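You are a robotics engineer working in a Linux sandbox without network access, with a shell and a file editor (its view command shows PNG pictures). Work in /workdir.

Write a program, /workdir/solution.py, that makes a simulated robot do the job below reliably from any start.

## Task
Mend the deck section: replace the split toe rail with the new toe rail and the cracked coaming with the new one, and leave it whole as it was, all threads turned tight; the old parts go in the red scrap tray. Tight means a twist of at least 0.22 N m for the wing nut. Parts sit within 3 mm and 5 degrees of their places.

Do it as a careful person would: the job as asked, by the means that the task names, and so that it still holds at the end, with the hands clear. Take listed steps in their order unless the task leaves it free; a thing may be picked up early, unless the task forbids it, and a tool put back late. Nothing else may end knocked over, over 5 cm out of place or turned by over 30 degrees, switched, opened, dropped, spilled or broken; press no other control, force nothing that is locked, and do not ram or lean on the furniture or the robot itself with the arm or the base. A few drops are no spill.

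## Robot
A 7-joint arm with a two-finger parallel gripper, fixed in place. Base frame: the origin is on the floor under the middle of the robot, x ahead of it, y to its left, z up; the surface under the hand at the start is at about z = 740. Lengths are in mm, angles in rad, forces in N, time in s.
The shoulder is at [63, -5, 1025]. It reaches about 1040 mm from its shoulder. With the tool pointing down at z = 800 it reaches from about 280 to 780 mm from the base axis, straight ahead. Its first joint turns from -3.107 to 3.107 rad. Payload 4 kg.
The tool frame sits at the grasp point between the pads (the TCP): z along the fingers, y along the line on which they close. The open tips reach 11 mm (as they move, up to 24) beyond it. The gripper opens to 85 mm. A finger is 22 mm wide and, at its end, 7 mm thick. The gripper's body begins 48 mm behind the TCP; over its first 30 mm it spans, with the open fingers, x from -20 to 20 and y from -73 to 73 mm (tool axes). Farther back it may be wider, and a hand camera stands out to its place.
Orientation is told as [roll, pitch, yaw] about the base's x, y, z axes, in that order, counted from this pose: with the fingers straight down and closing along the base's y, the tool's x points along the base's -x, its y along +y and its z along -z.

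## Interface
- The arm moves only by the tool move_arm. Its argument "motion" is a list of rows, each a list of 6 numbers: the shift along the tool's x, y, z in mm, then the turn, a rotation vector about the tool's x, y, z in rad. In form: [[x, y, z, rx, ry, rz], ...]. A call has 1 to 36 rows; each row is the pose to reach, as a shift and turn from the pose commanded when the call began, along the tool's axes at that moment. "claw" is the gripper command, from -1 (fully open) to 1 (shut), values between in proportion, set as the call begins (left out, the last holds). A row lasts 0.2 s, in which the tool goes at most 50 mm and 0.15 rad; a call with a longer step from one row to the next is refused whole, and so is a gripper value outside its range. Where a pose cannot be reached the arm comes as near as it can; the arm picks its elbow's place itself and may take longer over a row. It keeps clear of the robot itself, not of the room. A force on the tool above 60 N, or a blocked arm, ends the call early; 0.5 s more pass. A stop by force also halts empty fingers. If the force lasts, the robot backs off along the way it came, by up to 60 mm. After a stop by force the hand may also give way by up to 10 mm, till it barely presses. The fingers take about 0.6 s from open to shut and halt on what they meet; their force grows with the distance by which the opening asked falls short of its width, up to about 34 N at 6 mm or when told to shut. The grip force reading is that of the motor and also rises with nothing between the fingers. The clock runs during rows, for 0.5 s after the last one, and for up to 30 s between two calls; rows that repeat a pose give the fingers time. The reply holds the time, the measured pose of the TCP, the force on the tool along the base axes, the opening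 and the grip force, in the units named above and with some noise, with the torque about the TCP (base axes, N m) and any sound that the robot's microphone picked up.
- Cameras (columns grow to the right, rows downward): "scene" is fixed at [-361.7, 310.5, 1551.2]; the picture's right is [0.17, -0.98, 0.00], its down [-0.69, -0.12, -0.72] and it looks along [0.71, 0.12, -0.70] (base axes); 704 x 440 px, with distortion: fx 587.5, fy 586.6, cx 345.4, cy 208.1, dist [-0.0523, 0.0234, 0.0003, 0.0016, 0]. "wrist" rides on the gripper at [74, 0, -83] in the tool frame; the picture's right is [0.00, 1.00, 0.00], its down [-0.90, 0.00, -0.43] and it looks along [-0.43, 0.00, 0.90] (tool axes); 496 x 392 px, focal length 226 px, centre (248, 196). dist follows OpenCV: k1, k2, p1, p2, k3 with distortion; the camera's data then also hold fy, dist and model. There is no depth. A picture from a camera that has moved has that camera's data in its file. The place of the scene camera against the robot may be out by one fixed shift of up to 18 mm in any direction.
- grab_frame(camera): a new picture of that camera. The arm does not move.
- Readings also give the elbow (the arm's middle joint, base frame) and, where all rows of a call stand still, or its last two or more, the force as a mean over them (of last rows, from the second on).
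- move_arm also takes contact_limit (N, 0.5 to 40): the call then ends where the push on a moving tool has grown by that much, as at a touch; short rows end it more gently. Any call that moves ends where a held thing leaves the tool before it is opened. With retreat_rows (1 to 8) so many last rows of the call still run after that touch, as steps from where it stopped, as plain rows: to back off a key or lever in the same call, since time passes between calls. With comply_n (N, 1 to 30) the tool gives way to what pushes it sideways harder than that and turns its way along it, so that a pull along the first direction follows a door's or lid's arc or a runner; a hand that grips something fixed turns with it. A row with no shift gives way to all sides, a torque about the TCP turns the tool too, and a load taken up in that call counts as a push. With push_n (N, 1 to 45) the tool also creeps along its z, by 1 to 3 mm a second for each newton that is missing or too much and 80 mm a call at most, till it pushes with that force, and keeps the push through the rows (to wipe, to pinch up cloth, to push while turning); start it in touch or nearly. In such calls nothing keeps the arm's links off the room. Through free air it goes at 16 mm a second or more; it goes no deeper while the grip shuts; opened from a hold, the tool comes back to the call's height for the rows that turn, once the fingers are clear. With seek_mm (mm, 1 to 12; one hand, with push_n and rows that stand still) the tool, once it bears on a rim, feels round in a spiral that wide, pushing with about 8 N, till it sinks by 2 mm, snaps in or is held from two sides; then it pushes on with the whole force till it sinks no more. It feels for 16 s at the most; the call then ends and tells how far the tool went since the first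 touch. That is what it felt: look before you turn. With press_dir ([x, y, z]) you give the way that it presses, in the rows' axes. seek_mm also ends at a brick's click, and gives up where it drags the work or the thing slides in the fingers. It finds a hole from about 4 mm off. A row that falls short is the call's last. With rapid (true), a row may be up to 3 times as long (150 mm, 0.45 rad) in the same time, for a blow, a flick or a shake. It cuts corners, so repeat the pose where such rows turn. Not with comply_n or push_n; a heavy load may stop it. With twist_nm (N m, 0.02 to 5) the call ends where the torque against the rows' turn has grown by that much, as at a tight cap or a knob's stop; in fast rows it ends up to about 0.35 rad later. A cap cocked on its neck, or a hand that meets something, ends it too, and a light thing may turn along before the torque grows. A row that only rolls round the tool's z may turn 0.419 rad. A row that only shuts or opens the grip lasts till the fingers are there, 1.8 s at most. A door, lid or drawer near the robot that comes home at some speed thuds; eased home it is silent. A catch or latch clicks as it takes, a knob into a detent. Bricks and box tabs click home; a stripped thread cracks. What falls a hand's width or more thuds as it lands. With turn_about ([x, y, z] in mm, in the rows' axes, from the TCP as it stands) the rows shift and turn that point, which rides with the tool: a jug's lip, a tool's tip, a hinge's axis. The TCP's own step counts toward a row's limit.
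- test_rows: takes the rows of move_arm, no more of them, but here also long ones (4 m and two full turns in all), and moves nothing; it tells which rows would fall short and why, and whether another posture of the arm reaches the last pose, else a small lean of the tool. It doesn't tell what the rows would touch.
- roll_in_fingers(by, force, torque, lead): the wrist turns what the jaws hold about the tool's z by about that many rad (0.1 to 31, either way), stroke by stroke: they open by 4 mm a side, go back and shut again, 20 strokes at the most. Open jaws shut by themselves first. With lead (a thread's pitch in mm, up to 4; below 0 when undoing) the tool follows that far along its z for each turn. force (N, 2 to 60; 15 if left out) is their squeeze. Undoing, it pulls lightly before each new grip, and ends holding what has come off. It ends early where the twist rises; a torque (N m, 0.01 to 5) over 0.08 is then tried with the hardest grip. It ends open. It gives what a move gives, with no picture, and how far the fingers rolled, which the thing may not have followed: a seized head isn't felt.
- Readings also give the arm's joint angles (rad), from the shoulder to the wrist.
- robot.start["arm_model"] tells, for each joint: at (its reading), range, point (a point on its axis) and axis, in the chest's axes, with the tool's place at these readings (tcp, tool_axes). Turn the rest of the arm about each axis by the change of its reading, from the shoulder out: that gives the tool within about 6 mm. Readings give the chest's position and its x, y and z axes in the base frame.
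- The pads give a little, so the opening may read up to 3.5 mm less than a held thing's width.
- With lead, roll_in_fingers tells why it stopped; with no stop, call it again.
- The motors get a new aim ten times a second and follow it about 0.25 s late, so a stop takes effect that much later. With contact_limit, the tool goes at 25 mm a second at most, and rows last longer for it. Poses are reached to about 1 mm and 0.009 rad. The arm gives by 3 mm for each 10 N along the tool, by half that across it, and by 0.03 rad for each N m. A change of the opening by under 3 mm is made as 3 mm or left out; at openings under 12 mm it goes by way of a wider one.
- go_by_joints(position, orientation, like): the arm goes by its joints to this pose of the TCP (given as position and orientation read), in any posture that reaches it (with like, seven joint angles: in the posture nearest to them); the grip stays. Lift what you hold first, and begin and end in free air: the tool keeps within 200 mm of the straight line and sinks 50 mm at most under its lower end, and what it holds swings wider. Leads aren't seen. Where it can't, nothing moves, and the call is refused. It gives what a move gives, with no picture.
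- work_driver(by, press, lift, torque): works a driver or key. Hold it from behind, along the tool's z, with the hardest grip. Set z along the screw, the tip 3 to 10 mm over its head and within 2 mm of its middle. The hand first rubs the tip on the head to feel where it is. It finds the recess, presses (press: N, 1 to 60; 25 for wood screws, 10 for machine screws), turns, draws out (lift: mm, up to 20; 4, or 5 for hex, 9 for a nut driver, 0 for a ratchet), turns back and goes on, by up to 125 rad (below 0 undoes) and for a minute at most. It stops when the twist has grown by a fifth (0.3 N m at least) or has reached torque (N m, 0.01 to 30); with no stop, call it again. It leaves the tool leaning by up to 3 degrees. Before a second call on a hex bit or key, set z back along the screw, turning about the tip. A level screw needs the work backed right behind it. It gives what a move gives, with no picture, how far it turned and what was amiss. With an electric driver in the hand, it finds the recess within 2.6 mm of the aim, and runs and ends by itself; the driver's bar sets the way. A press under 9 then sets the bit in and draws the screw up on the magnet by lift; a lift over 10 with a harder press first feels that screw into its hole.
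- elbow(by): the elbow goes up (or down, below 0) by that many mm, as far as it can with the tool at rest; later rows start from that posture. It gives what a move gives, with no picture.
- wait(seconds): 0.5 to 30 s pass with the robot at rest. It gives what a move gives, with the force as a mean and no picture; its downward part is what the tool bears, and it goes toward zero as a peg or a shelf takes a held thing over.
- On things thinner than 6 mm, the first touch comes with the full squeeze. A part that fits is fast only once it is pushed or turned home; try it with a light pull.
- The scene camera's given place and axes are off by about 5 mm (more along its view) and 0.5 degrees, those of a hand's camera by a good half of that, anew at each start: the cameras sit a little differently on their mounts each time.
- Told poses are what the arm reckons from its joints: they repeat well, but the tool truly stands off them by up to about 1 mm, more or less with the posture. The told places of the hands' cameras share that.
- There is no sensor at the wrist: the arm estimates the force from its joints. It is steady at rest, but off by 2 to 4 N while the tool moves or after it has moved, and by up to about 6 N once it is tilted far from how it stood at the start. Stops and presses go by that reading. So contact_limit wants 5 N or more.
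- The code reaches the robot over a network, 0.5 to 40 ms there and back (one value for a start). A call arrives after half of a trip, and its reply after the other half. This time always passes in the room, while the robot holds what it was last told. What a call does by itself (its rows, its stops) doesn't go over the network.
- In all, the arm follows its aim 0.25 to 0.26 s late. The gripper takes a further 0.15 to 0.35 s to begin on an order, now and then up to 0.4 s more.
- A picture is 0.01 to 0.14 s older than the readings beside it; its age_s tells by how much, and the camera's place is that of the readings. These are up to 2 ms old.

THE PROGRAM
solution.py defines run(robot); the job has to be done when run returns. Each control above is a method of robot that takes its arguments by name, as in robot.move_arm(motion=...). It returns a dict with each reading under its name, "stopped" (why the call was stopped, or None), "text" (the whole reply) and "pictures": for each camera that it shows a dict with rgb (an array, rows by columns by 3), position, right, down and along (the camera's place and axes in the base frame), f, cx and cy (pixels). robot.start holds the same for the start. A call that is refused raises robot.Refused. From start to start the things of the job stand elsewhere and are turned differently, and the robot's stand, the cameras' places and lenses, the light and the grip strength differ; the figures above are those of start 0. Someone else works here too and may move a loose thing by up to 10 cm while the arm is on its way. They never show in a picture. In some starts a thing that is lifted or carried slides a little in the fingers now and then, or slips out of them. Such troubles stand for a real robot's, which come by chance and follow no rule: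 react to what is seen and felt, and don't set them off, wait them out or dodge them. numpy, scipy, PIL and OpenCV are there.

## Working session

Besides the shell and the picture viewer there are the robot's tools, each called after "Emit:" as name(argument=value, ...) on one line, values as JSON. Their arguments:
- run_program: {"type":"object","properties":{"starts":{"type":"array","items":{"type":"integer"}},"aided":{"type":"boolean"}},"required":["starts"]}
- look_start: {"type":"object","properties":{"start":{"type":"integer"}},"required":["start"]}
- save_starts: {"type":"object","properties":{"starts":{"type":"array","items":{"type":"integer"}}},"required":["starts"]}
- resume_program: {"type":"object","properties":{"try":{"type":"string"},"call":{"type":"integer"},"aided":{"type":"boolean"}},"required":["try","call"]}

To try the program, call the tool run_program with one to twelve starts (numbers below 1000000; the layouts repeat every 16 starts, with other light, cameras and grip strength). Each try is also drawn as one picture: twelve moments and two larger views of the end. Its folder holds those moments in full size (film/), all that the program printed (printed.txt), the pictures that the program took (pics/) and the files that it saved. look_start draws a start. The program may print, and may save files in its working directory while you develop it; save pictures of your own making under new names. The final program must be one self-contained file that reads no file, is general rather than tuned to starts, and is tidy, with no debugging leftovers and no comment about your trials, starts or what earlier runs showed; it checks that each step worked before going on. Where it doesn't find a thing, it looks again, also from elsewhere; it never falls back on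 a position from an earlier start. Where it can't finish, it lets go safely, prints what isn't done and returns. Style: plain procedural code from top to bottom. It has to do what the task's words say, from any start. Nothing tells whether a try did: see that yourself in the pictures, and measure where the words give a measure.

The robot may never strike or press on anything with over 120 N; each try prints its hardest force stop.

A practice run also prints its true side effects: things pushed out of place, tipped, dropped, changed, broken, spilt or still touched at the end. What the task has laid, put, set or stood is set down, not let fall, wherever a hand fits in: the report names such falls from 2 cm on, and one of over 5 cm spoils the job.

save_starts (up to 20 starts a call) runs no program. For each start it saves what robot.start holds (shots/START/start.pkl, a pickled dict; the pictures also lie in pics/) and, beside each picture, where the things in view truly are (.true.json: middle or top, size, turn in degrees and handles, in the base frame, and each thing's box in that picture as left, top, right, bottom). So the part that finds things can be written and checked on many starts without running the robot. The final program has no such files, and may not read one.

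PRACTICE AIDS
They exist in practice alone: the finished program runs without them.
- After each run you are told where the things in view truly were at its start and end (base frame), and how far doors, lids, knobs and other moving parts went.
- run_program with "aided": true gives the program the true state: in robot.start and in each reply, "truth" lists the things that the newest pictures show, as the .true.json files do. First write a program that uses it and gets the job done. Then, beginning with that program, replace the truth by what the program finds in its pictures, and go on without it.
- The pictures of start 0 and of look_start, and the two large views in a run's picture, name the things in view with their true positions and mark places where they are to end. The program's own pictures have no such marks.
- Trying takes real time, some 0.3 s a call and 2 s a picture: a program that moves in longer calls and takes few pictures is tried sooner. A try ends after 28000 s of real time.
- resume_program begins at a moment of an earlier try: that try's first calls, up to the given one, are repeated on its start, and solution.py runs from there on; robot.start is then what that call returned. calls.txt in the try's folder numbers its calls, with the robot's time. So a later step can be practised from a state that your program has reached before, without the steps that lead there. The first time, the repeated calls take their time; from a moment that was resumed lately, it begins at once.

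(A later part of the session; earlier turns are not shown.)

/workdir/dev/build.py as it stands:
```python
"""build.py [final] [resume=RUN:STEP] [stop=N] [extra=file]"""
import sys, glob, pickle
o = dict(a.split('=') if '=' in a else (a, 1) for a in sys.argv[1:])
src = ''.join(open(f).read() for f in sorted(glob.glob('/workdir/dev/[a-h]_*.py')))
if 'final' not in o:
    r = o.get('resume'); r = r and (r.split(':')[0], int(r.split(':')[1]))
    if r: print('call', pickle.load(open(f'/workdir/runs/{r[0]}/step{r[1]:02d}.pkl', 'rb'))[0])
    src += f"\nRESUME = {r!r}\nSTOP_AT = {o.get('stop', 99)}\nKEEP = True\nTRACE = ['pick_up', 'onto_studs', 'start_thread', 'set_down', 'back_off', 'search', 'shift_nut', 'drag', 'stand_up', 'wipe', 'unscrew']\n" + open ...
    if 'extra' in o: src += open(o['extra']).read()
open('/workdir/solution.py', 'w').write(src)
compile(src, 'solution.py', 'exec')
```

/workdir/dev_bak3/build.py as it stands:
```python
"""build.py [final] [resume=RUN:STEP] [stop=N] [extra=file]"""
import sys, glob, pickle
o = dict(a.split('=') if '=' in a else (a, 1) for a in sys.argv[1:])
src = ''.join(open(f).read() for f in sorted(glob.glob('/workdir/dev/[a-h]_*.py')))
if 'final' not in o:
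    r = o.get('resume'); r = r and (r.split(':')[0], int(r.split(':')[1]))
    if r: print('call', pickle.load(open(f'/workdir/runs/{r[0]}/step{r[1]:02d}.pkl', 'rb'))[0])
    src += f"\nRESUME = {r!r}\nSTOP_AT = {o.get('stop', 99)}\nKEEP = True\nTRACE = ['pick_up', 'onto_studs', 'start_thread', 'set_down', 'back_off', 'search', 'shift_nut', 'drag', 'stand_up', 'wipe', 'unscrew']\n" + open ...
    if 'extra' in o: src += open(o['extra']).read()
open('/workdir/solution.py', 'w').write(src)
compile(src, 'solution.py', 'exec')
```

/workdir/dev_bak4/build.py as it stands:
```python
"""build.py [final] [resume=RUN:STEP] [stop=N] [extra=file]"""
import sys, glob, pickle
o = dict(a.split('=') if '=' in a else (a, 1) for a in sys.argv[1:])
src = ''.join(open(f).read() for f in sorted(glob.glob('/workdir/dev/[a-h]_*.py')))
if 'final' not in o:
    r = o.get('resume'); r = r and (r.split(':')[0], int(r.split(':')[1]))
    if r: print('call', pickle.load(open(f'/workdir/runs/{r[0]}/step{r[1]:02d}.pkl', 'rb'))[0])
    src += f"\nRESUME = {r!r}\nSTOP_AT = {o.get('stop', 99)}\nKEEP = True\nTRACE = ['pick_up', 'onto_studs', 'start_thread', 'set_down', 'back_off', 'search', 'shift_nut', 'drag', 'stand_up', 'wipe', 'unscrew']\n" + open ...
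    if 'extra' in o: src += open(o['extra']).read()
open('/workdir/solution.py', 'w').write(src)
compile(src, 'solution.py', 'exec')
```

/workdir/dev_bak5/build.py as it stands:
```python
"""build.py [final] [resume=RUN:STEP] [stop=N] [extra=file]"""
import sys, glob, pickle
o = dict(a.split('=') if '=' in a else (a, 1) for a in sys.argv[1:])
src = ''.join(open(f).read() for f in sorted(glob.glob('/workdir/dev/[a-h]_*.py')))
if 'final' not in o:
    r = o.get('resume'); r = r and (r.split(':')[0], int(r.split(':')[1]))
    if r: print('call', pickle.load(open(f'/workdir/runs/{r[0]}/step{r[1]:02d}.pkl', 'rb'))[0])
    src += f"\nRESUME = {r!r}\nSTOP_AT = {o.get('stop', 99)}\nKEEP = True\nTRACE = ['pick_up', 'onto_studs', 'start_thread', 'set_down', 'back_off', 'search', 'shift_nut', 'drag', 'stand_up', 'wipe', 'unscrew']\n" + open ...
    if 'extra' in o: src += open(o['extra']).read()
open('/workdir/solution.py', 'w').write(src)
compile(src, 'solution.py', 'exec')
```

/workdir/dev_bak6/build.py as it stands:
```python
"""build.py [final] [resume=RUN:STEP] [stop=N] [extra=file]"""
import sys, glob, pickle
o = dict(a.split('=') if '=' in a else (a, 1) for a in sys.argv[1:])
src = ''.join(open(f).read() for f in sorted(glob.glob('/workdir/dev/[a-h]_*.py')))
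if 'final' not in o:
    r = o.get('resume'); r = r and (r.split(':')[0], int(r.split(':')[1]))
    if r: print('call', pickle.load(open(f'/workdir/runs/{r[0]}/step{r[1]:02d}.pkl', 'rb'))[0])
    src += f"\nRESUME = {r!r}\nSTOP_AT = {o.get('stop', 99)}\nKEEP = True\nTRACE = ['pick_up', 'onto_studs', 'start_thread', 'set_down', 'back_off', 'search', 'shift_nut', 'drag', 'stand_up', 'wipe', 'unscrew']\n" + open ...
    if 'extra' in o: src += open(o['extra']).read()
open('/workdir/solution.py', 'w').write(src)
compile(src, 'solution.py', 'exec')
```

```bash
cd /workdir && ls && ls runs | tail -15 && tail -30 runs/068_start164/log.txt
```

```text
dev
dev_bak1
dev_bak2
dev_bak3
dev_bak4
dev_bak5
dev_bak6
pics
runs
shots
solution.py
start0
066_start152
066_start153
067_start142
068_start154
068_start155
068_start156
068_start157
068_start158
068_start159
068_start160
068_start161
068_start162
068_start163
068_start164
068_start165
 660   1217   lower coaming cap short 0.2 w 30.0  at [ -0.4  52.9 126.2] yaw -0 up 1.00 err [-1.2 -0.   2.2] -0.1 tilt 1 
 661   1219   lower coaming cap short 10.6 w 30.0  at [ -0.5  53.2 113.4] yaw -0 up 1.00 err [-1.3  0.2  2.4] -0.1 tilt 0 
 666   1224  fit coaming cap q 0.79 at [ -0.1  52.9 111. ] yaw -0 up 1.00 err [-0.9 -0.   0. ] -0.1 tilt 0 
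 666   1224  === STEP 14 fit_nut_on wing nut 3
 669   1229  fit_nut wing nut 3 q 0.80 at [449.1   4.8 -10.5] yaw -23 up 1.00 err [-0.9  0.3 -0.5] -0.1 tilt 0 
 669   1229  plan_grasp wing nut 3 shift [ 0.  0. 16.] lean 0.00 open 41.0 twist -1.4 -1.5 endlean 0.00 
 669   1229  > pick_up wing nut 3
 673   1235   fit_nut wing nut 3 q 0.84 at [448.9   4.5 -10.5] yaw -23 up 1.00 err [-1.  -0.  -0.5] 0.2 tilt 0 
 677   1240  > start_thread wing nut 3
 682   1251   lower wing nut 3 short 4.8 w 15.6  at [100.1  52.9 135.3] yaw -180 up 1.00 err [-0.3  0.1  0.3] 0.3 tilt 0 
 733   1374  ! move_arm stopped in row 14: the torque grew by the amount asked; the commanded  [549.2, 407.9, 905.3] w 14.4 []
 734   1375  ! move_arm stopped in row 3: the torque grew by the amount asked; the commanded p [549.2, 407.8, 905.4] w 14.4 []
 737   1378  tighten wing nut 3 at [100.   53.  127.5] yaw -70 up 1.00 err [0.  0.2 0.5] -16.7 tilt 0 
 737   1378  === STEP 15 fit_nut_on wing nut 4
 741   1384  fit_nut wing nut 4 q 0.81 at [-251.   -24.7  -10.5] yaw -23 up 1.00 err [-0.1  0.  -0.5] 0.1 tilt 0 
 741   1384  plan_grasp wing nut 4 shift [ 0.  0. 16.] lean 0.00 open 41.0 twist 0.7 1.3 endlean 0.00 
 741   1384  > pick_up wing nut 4
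 745   1390   fit_nut wing nut 4 q 0.83 at [-250.1  -26.2  -10.5] yaw -23 up 1.00 err [ 1.3 -1.  -0.5] 0.1 tilt 0 
 749   1396  > start_thread wing nut 4
 754   1405   lower wing nut 4 short 4.4 w 16.0  at [-99.2  52.7 134.9] yaw -0 up 1.00 err [ 0.3 -0.3 -0.1] -1.2 tilt 0 
 805   1532  ! move_arm stopped in row 13: the torque grew by the amount asked; the commanded  [407.5, 549.3, 905.4] w 14.4 []
 806   1533  ! move_arm stopped in row 3: the torque grew by the amount asked; the commanded p [407.5, 549.2, 905.4] w 14.4 []
 809   1536  tighten wing nut 4 at [-100.    53.   127.5] yaw -68 up 1.00 err [-0.2 -0.4  0.5] -16.3 tilt 0 
 809   1536  === STEP 16 scrap split toe rail
 813   1543  fit scrap tray q 1.00 at [314.9  35.5  -3.5] yaw 180 up 1.00 err [-0.1  0.5  0.5] -0.0 tilt 0 
 816   1545  fit split toe rail q 1.00 at [278.1  34.4   2. ] yaw -90 up 1.00 err [ 0.9 -0.6  0. ] -0.1 tilt 0 
 816   1545  === STEP 17 scrap cracked coaming
 819   1548  fit scrap tray q 1.00 at [314.1  36.1  -3.5] yaw -180 up 1.00 err [ 0.7 -0.1  0.5] 0.1 tilt 0 
 822   1550  fit cracked coaming q 0.98 at [349.9  36.7  25. ] yaw -90 up 1.00 err [ 0.7 -0.3  0. ] 0.0 tilt 0 
 823   1553  SAID The deck section is mended. 50.4
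```

```bash
cd /workdir && ls runs/068_start164 runs/068_start164/film && cat runs/068_start164/printed.txt | tail -20; wc -l dev/[a-h]_*.py
```

```text
runs/068_start164:
arm.pkl
calls.txt
film
film.png
log.txt
pics
printed.txt
solution.py
step00.pkl
step01.pkl
step02.pkl
step03.pkl
step04.pkl
step05.pkl
step06.pkl
step07.pkl
step08.pkl
step09.pkl
step10.pkl
step11.pkl
step12.pkl
step13.pkl
step14.pkl
step15.pkl
step16.pkl
step17.pkl
views.pkl

runs/068_start164/film:
00_0s.png
01_51s.png
02_100s.png
03_145s.png
04_234s.png
05_363s.png
06_564s.png
07_743s.png
08_917s.png
09_1074s.png
10_1322s.png
11_1553s.png
The deck section is mended.
  234 dev/a_motion.py
  137 dev/b_world.py
  465 dev/c_vision.py
  290 dev/d_find.py
  657 dev/e_handle.py
  167 dev/f_job.py
 1950 total
```

View /workdir/runs/068_start164/film.png

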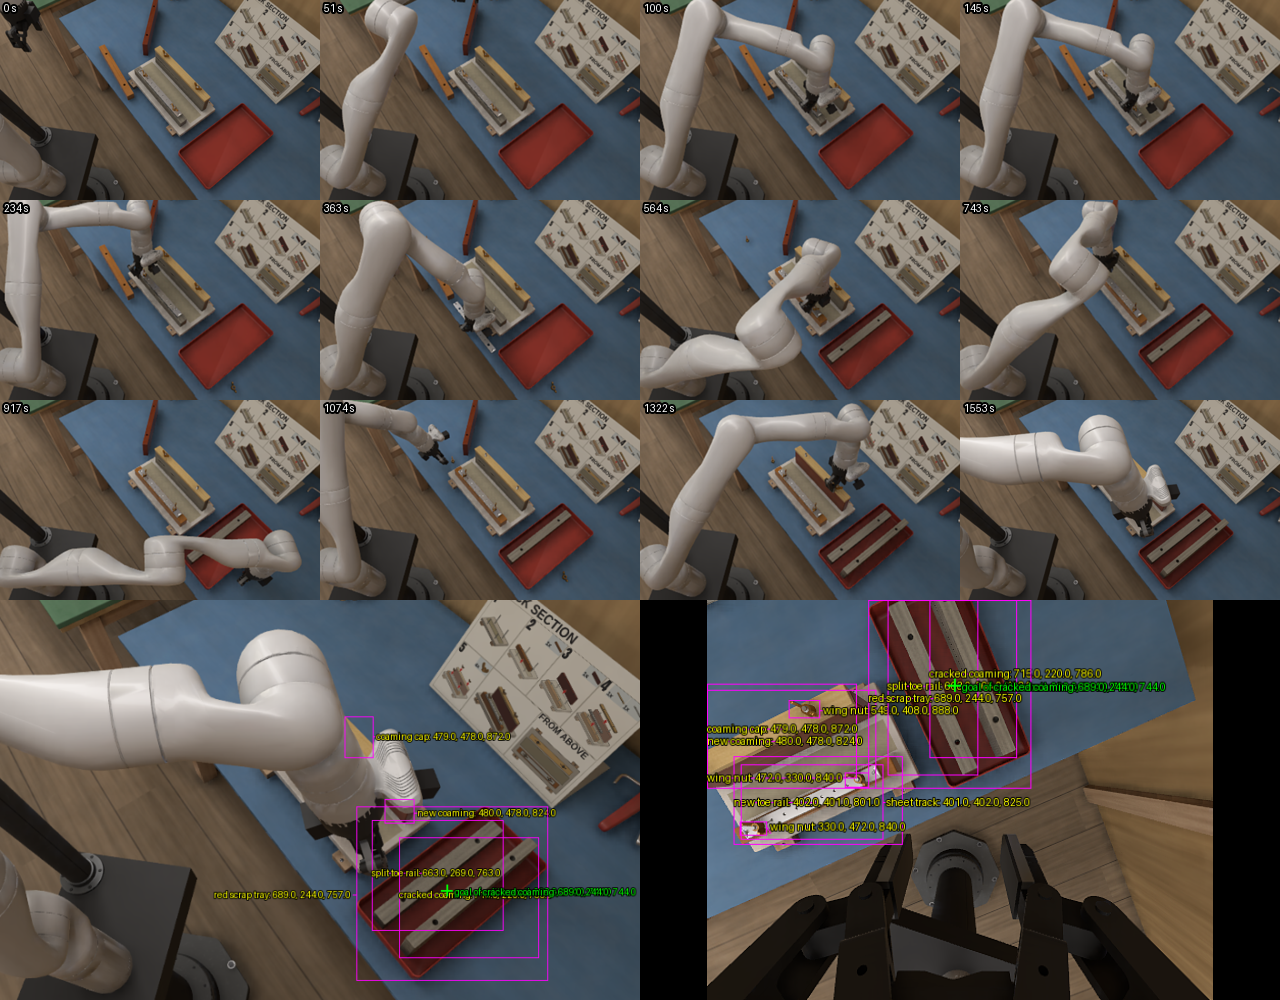

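```bash
cd /workdir && python dev/build.py final && cat solution.py | sed -n 1,480p
```

```text
"""Mend the deck section: change the toe rail and the coaming, and bolt it all down again.

Lengths are in mm and angles in rad. A hand pose is [x, y, z, roll, lean, yaw]; a positive lean
raises the wrist camera. The deck's frame has x along the rails and y from toe rail to coaming.
"""
import functools
import itertools

import cv2
import numpy as np
from scipy.ndimage import maximum_filter1d
from scipy.spatial.transform import Rotation

PI = np.pi
UP = np.array([0.0, 0.0, 1.0])
TOOL_DOWN = np.diag([-1.0, 1.0, -1.0])
SHOULDER = np.array([60.0, 0.0, 1025.0])
UPPER_ARM, FOREARM = 421.0, 314.0
ARM_SPAN = 728.0
WRIST_LENGTH = 310.0
CAMERA_IN_TOOL = np.array([75.0, 0.0, -85.0])
FULL_OPENING = 85.0
TABLE = 740.0
# What is known as the job goes on: the state of the robot, and each thing's frame and size as it lies.
S, PLACES, SIZES = {}, {}, {}


class Trouble(Exception):
    """A step went wrong; the text says what."""


# ---------------------------------------------------------------- geometry

def spin(vector):
    return cv2.Rodrigues(np.array(vector, float))[0]


def turned(yaw):
    return spin([0, 0, yaw])


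def frame(place, axes=np.eye(3)):
    return np.vstack([np.c_[axes, place], [0, 0, 0, 1]])


def moved(where, points):
    return np.asarray(points) @ where[:3, :3].T + where[:3, 3]


def nudged(where, change):
    """The frame shifted and turned along its own axes."""
    return where @ frame(change[:3], spin(change[3:]))


def facing(where, like):
    """The frame, or the same turned end for end, whichever points as the other does."""
    return where if where[:, 0] @ like[:, 0] > 0 else nudged(where, [0, 0, 0, 0, 0, PI])


def upright(where):
    return where[2, 2] > 0.95


def lattice(*axes):
    return np.stack(np.meshgrid(*axes, indexing='ij'), -1).reshape(-1, len(axes))


def spaced(low, high, gap):
    return np.linspace(low, high, int(np.ceil(abs(high - low) / gap)) + 1)


def axes_of(pose):
    return turned(pose[5]) @ spin([0, pose[4], 0]) @ spin([pose[3], 0, 0]) @ TOOL_DOWN


def wrap(angle, period=2 * PI):
    return (angle + period / 2) % period - period / 2


def heading(vector):
    return np.arctan2(vector[1], vector[0])


def pose_of(place, axes):
    """The hand pose with these axes, its yaw counted so that the last joint stays in range."""
    roll, lean, yaw = Rotation.from_matrix(axes @ TOOL_DOWN).as_euler('xyz')
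    outward = heading(place - SHOULDER) - PI
    return np.r_[place, roll, lean, outward + wrap(yaw - outward)]


def tool_frame(pose):
    return frame(pose[:3], axes_of(pose))


def pose_at(where):
    return pose_of(where[:3, 3], where[:3, :3])


def hand(place, yaw, lean=0.0):
    return pose_of(np.array(place, float), axes_of([0, 0, 0, 0, lean, yaw]))


def raised(pose, height):
    return pose + np.r_[0, 0, height, 0, 0, 0]


def backed(pose, distance):
    """The pose, drawn back upward in the way that leaves each finger on its side of a thing."""
    _, across, along = axes_of(pose).T
    way = UP - across[2] * across - 0.05 * along
    return pose + np.r_[distance * way / np.linalg.norm(way), 0, 0, 0]


def wrist_of(pose):
    """Where the wrist is, seen from the shoulder."""
    return pose[:3] - WRIST_LENGTH * axes_of(pose)[:, 2] - SHOULDER


def overreach(pose):
    """By about how much the pose is too far for the arm or for its wrist."""
    return max(np.linalg.norm(wrist_of(pose)) - ARM_SPAN, 300 * (wrist_joints(pose)[0] - 1.95))


def wrist_joints(pose):
    """What the last two joints read at this pose when the elbow is up."""
    wrist = wrist_of(pose)
    span = np.linalg.norm(wrist)
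    bend = np.arccos(np.clip((span ** 2 + FOREARM ** 2 - UPPER_ARM ** 2) / (2 * span * FOREARM), -1, 1))
    slope, azimuth = np.arcsin(wrist[2] / span) - bend, heading(wrist)
    forearm = np.array([np.cos(slope) * np.cos(azimuth), np.cos(slope) * np.sin(azimuth), np.sin(slope)])
    forearm, plain = forearm @ axes_of(pose), pose[5] - azimuth + PI
    off = wrap(heading(forearm) - plain)
    return np.arccos(forearm[2]) * np.sign(np.cos(off)), plain + off


def wrist_twist(pose):
    return wrist_joints(pose)[1]


def cramped(pose):
    """Whether the pose is too near the robot, or asks for a wrist that is all but straight."""
    wrist = wrist_of(pose)
    return (np.linalg.norm(pose[:2]) < 290 or np.linalg.norm(wrist) < 265 or np.linalg.norm(wrist[:2]) < 170
            or wrist_joints(pose)[0] < 0.35)


def in_reach(pose):
    return overreach(pose) <= 0 and not cramped(pose) and abs(wrist_twist(pose)) < 2.7


def drawn_in(pose):
    """The pose, moved toward the robot or away from it as far as the arm's reach asks."""
    pose = np.array(pose, float)
    inward = np.r_[SHOULDER[:2] - pose[:2], 0, 0, 0, 0]
    inward *= 3 / np.linalg.norm(inward)
    while overreach(pose) > 0 and not cramped(pose):
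        pose += inward
    while cramped(pose) and overreach(pose) < -4:
        pose -= inward
    return pose


# ---------------------------------------------------------------- moving the arm

def take_readings(reply):
    """Keeps the measured pose, its yaw counted on from the pose last aimed at."""
    now = np.r_[reply['position'], reply['orientation']].astype(float)
    now[5] = S['aim'][5] + wrap(now[5] - S['aim'][5])
    S.update(now=now, width=reply['gripper_width'], stopped=reply['stopped'] or '',
             joints=reply['joint angles'], load=-reply['force'][2])
    held = S['held']
    if held:
        PLACES[held] = tool_frame(now) @ np.linalg.inv(S['grasp'])
        if 'left the tool' in S['stopped'] or S['width'] < 2:
            S.update(held=None, aim=now.copy())
            S['fallen'].add(held)
            raise Trouble('the %s slipped out of the fingers' % held)


def rows_for(poses):
    """The poses as shifts and turns from the present aim, along the tool's axes."""
    start, axes, rows = S['aim'], axes_of(S['aim']), []
    for pose in poses:
        turn = Rotation.from_matrix(axes.T @ axes_of(pose)).as_rotvec()
        if rows and np.linalg.norm(turn - rows[-1][3:]) > PI:
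            turn *= 1 - 2 * PI / np.linalg.norm(turn)
        rows.append([float(x) for x in np.r_[axes.T @ (pose[:3] - start[:3]), turn]])
    return rows


def send(poses, opening=None, **options):
    """Runs through the poses, one to a row, and keeps track of the pose that the arm aims at."""
    S['in view'] = None
    if opening is not None:
        options['claw'] = float(np.clip(1 - 2 * opening / FULL_OPENING, -1, 1))
    poses = [np.array(pose, float) for pose in poses]
    while poses:
        start = S['aim']
        count = 1 + max(i for i in range(min(36, len(poses)))
                        if i == 0 or all(abs(p[5] - start[5]) < PI + 0.01 for p in poses[:i + 1]))
        batch, poses = poses[:count], poses[count:]
        reply = S['robot'].move_arm(motion=rows_for(batch), **options)
        S['aim'] = (start + batch[-1]) / 2
        take_readings(reply)
        S['aim'] = batch[-1]
        if "on the row's line" in S['stopped']:
            weight = np.array([1, 1, 1, 100, 100, 100])
            line, gone = (batch[-1] - start) * weight, (S['now'] - start) * weight
            S['aim'] = start + (batch[-1] - start) * (gone @ line) / (line @ line)
        elif S['stopped'] or 'out of reach' in reply['text']:
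            S.update(aim=S['now'].copy(), stopped=S['stopped'] or 'out of reach')
        if S['stopped']:
            return False
    return True


def path(*goals, step=45.0, swing=0.14, start=None):
    """Rows from the present aim through the goals, on straight lines."""
    poses, last = [], S['aim'] if start is None else start
    for goal in goals:
        change = goal - last
        count = max(1, np.linalg.norm(change[:3]) / step, np.abs(change[3:]).sum() / swing)
        count = int(np.ceil(count - 1e-6))
        poses += [last + change * (i + 1) / count for i in range(count)]
        last = goal
    return poses


def go(*goals, step=45.0, **options):
    return send(path(*goals, step=step), **options)


def set_opening(width):
    send([S['aim']], opening=width)


# ---------------------------------------------------------------- the things, as boxes

DECK, TRAY = 'deck', 'scrap tray'
OLD_RAIL, NEW_RAIL, TRACK = 'split toe rail', 'new toe rail', 'sheet track'
OLD_COAMING, NEW_COAMING, CAP = 'cracked coaming', 'new coaming', 'coaming cap'
NUTS = ['wing nut %d' % number for number in (1, 2, 3, 4)]
BARS = [OLD_RAIL, NEW_RAIL, TRACK, OLD_COAMING, NEW_COAMING, CAP]
SHAPES = {DECK: (370, 190, 42), TRAY: (175, 355, 35), TRACK: (270, 24, 10), CAP: (320, 30, 12),
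          OLD_RAIL: (320, 32, 38), NEW_RAIL: (320, 32, 38),
          OLD_COAMING: (320, 24, 84), NEW_COAMING: (320, 24, 84), **dict.fromkeys(NUTS, (41, 17, 21))}
# Where the middle of each part belongs, seen from the middle of the deck.
SEATS = {OLD_RAIL: (0, -57, 40), NEW_RAIL: (0, -57, 40), TRACK: (0, -57, 64),
         OLD_COAMING: (0, 53, 63), NEW_COAMING: (0, 53, 63), CAP: (0, 53, 111),
         NUTS[0]: (100, -57, 79.5), NUTS[1]: (-100, -57, 79.5),
         NUTS[2]: (100, 53, 127.5), NUTS[3]: (-100, 53, 127.5)}
HOLE_AT = 100.0
HOLE_RADIUS = 5.0
STUD_SPARE = 14.0
THREAD = 8.0
LYING = 1.71
TRAY_FLOOR = 4.0
MAP_CELL = 4.0
MAP_CORNER = np.array([-520.0, -700.0])
MAP_SHAPE = (400, 470)


def lay(name, sideways):
    """Takes the bar to lie on its side from now on, or to stand; the z of its frame points up in both cases."""
    SIZES[name] = np.array(SHAPES[name], float)[[0, 2, 1] if sideways else [0, 1, 2]]


def on_side(name):
    return SIZES[name][1] != SHAPES[name][1]


def lies_flat(name):
    """Whether the bar is one that, as it lies now, all but fills the open jaws."""
    return SIZES[name][1] > FULL_OPENING - 5


def seat(name):
    return PLACES[DECK] @ frame(SEATS[name])


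def on_stud(nut):
    return np.abs(PLACES[nut] - seat(nut))[:3, 3].max() < THREAD + 2 and upright(PLACES[nut])


def stud_top(name):
    """Height of the studs that this part sits on."""
    return seat(NUTS[0] if SEATS[name][1] < 0 else NUTS[2])[2, 3] - SIZES[NUTS[0]][2] / 2 + STUD_SPARE


def skin(name, gap=10.0):
    """Points on the faces of a thing's box, in its own frame."""
    half = SIZES[name] / 2
    points = lattice(*[spaced(-h, h, gap) for h in half])
    return points[(np.abs(points) > half - 0.01).any(1)]


def footprint(name, gap):
    """Points on the underside of a thing's box, in its own frame."""
    length, width, height = SIZES[name] / 2
    return lattice(spaced(-length, length, gap), spaced(-width, width, gap), [-height])


def boxes_of(name):
    """Middle and size of the boxes that make up a thing, in its own frame."""
    length, width, height = SIZES[name]
    if name == TRAY:
        return ([((0, 0, (TRAY_FLOOR - height) / 2), (length, width, TRAY_FLOOR))]
                + [((side * (length / 2 - 4), 0, 0), (6, width - 2, height)) for side in (-1, 1)]
                + [((0, side * (width / 2 - 4), 0), (length - 2, 6, height)) for side in (-1, 1)])
    boxes = [((0, 0, 0), SIZES[name])]
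    if name == DECK:
        boxes += [((x, 0, -10), (46, 232, 22)) for x in (-130, 130)]
        for x, y, z in (SEATS[nut] for nut in NUTS):
            top = z - SIZES[NUTS[0]][2] / 2 + STUD_SPARE
            boxes.append(((x, y, top / 2), (8, 8, top)))
    return boxes


def entry(starts, ways, margin=0.0, skip=()):
    """How far along each ray it first enters a known thing; infinite where it meets none."""
    nearest = np.full(np.broadcast(starts, ways).shape[:-1], np.inf)
    for name, where in PLACES.items():
        if name in skip:
            continue
        start, way = (starts - where[:3, 3]) @ where[:3, :3], ways @ where[:3, :3]
        way = np.where(np.abs(way) < 1e-9, 1e-9, way)
        for middle, size in boxes_of(name):
            centre, half = (middle - start) / way, (np.array(size) / 2 + margin) / np.abs(way)
            near, far = (centre - half).max(-1), (centre + half).min(-1)
            nearest = np.where((near < far) & (far > 0), np.minimum(nearest, near), nearest)
    return nearest


def map_points(height):
    cells = lattice(np.arange(MAP_SHAPE[0]), np.arange(MAP_SHAPE[1]))
    return np.c_[MAP_CORNER + MAP_CELL * cells, np.full(len(cells), height)].reshape(*MAP_SHAPE, 3)


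def on_map(layer, points):
    cells = np.rint((points[..., :2] - MAP_CORNER) / MAP_CELL).astype(int)
    cells = np.clip(cells, 0, np.array(MAP_SHAPE) - 1)
    return layer[cells[..., 0], cells[..., 1]]


def ground(points, margin=0.0, skip=(), clutter=True):
    """Height of what lies under each point, with all things grown sideways by the margin."""
    above = points * [1, 1, 0] + 2000 * UP
    known = 2000 - entry(above, -UP, margin, skip) - margin
    return np.maximum(known, on_map(S['clutter'], points) if clutter else TABLE)


def tip_reach(opening):
    return np.interp(opening, [0, 17, 32, 50, 85], [24.0, 24.4, 23.6, 20.7, 10.7])


@functools.lru_cache(maxsize=None)
def hand_points(opening):
    """Points on the outside of the hand and its camera, in the tool frame."""
    gap, tip = opening / 2, tip_reach(opening)
    slabs = [(-11, 11, gap, gap + 8, tip), (-8, 8, gap, gap + 13, tip - 6), (-11, 11, gap, gap + 20, tip - 34),
             (-14, 14, gap, gap + 32, tip - 44), (-20, 20, 0, max(gap + 32, 50), -48),
             (-20, 20, 0, 73, -65), (-40, 40, 0, 45, -78), (45, 105, 0, 25, -62), (-42, 42, 0, 45, -130)]
    points = np.vstack([lattice(spaced(x0, x1, 12), spaced(y0, y1, 12), [z]) for x0, x1, y0, y1, z in slabs]
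                       + [lattice([-46, 0, 46], [0, 23, 46], [-165, -200, -235, -270, -310])])
    return np.vstack([points, points * [1, -1, 1]])


def headroom(poses, points, margin, skip=()):
    """For each pose, how far the points that ride with the tool stay over what is under them."""
    riding = np.array([moved(tool_frame(pose), points) for pose in poses])
    return (riding[..., 2] - ground(riding, margin, skip)).min(1)


# ---------------------------------------------------------------- seeing

# A tint is the logarithm of red and of blue over green, less that of the table. The tint of each
# thing lies near a line from its dullest to its richest look; the last number tells how near.
COLOURS = {NEW_RAIL: ((0.55, -0.6), (0.75, -1.1), 0.13), NEW_COAMING: ((0.7, -0.42), (1.15, -0.75), 0.13),
           OLD_RAIL: ((0.31, -0.3), (0.35, -0.37), 0.05), OLD_COAMING: ((0.31, -0.3), (0.35, -0.37), 0.05),
           TRACK: ((0.22, -0.16), (0.4, -0.4), 0.08), CAP: ((0.37, -0.46), (0.47, -0.7), 0.07),
           TRAY: ((0.9, -0.29), (1.6, -0.45), 0.11)}
BRASS = np.array([0.65, -1.05])


def make_view(picture, opening):
    """A wrist picture with its camera's frame and its colours counted from those of the table."""
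    rgb = np.asarray(picture['rgb'], np.float32)
    light = np.log(cv2.GaussianBlur(rgb, (0, 0), 0.7) + 4)
    tint = light[..., ::2] - light[..., 1:2]
    blueness = tint[..., 1] - tint[..., 0]
    blue = (blueness > max(0.15, 0.6 * np.percentile(blueness, 97))) & (rgb[..., 2] > 50)
    if blue.mean() > 0.08:
        S['table tint'] = np.median(tint[blue], axis=0)
    tint = tint - S.get('table tint', np.array([-0.21, 0.15], np.float32))
    axes = np.array([picture['right'], picture['down'], picture['along']], float).T
    return dict(image=np.sqrt(cv2.GaussianBlur(rgb, (0, 0), 0.6)), tint=tint.astype(np.float32),
                camera=frame(picture['position'], axes), f=picture['f'], open=past_fingers(rgb.shape[:2], opening),
                centre=np.array([picture['cx'], picture['cy']], float) - 0.5)


def past_fingers(shape, opening):
    """The pixels of a wrist picture that the fingers leave free."""
    rows, columns = np.indices(shape)
    beside = np.abs(columns - shape[1] / 2) > 0.8 * opening - 5
    return ((rows < np.interp(opening, [50, 85], [332, 322]))
            & ~(beside & (rows > np.interp(opening, [30, 85], [210, 222]))))


def snap():
    send([S['aim']])
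    picture = S['robot'].grab_frame(camera='wrist')['pictures']['wrist']
    S['view'] = make_view(picture, S['width'])
    S['eye'] = np.linalg.inv(tool_frame(S['now'])) @ S['view']['camera']
    return S['view']


def camera_of(view, mount=None):
    return nudged(view['camera'], S['mount'] if mount is None else mount)


def project(view, points, mount=None):
    camera = camera_of(view, mount)
    local = (points - camera[:3, 3]) @ camera[:3, :3]
    return view['centre'] + view['f'] * local[..., :2] / np.maximum(local[..., 2:], 1e-3)


def sample(image, pixels):
    """The image at these pixels, and zero outside it."""
    flat = np.clip(pixels, -9, 9999).reshape(-1, 2).astype(np.float32)
    padded = np.resize(flat, (len(flat) // 500 + 1, 500, 2))
    values = cv2.remap(image.astype(np.float32), padded, None, cv2.INTER_LINEAR)
    return values.reshape(-1, *image.shape[2:])[:len(flat)].reshape(pixels.shape[:-1] + image.shape[2:])


def in_picture(view, pixels):
    return sample(view['open'], pixels) > 0.99


def in_sight(view, points, skip=()):
    eye = camera_of(view)[:3, 3]
    return in_picture(view, project(view, points)) & (entry(eye, points - eye, -0.8, skip) > 0.995)


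def tableness(view):
    return np.clip((0.24 - np.linalg.norm(view['tint'], axis=-1)) / 0.1, 0, 1)


def likeness(view, name):
    """For each pixel, from 0 to 1, how well it has the colour of this thing; glare counts for the metal track."""
    dull, rich, near = COLOURS[name]
    line, tint = np.subtract(rich, dull), view['tint'] - dull
    off = tint - np.clip(tint @ line / (line @ line), 0, 1)[..., None] * line
    glare = (view['image'].min(-1) ** 2 > 195) & (name == TRACK)
    return np.clip(2.5 - 2 * np.linalg.norm(off, axis=-1) / near, glare, 1)


def seen_from_above(views, masks, height, unseen):
    """The masks laid out on the map at this height, as a mean over the views that show each cell."""
    points, total, count = map_points(height), 0.0, 0.0
    for view, mask in zip(views, masks):
        pixels = project(view, points)
        shown = in_picture(view, pixels)
        total, count = total + shown * sample(mask, pixels), count + shown
    return np.where(count > 0, total / np.maximum(count, 1), unseen).astype(np.float32)


def outline_table(views):
    """Marks the table on the map, as the hull of all that shows its blue."""
    blue = seen_from_above(views, [tableness(view) > 0.5 for view in views], TABLE, 0) > 0.3
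    cells = np.argwhere(cv2.erode(np.uint8(blue), np.ones((5, 5))))[:, ::-1].astype(np.int32)
    if len(cells):
        cv2.fillConvexPoly(S['table'], cv2.convexHull(cells), 1)


def likely_places(views, name, height, width, count=3):
    """Level frames at this height where a face of the thing's length and this width has its colour."""
    layer = seen_from_above(views, [likeness(view, name) for view in views], height, 0.3) - 0.3
    length = SIZES[name][0]
    reach = int(np.hypot(length, width) / 2 / MAP_CELL) + 5
    cells = MAP_CELL * lattice(*[np.arange(-reach, reach + 1)] * 2).reshape(2 * reach + 1, -1, 2)
```

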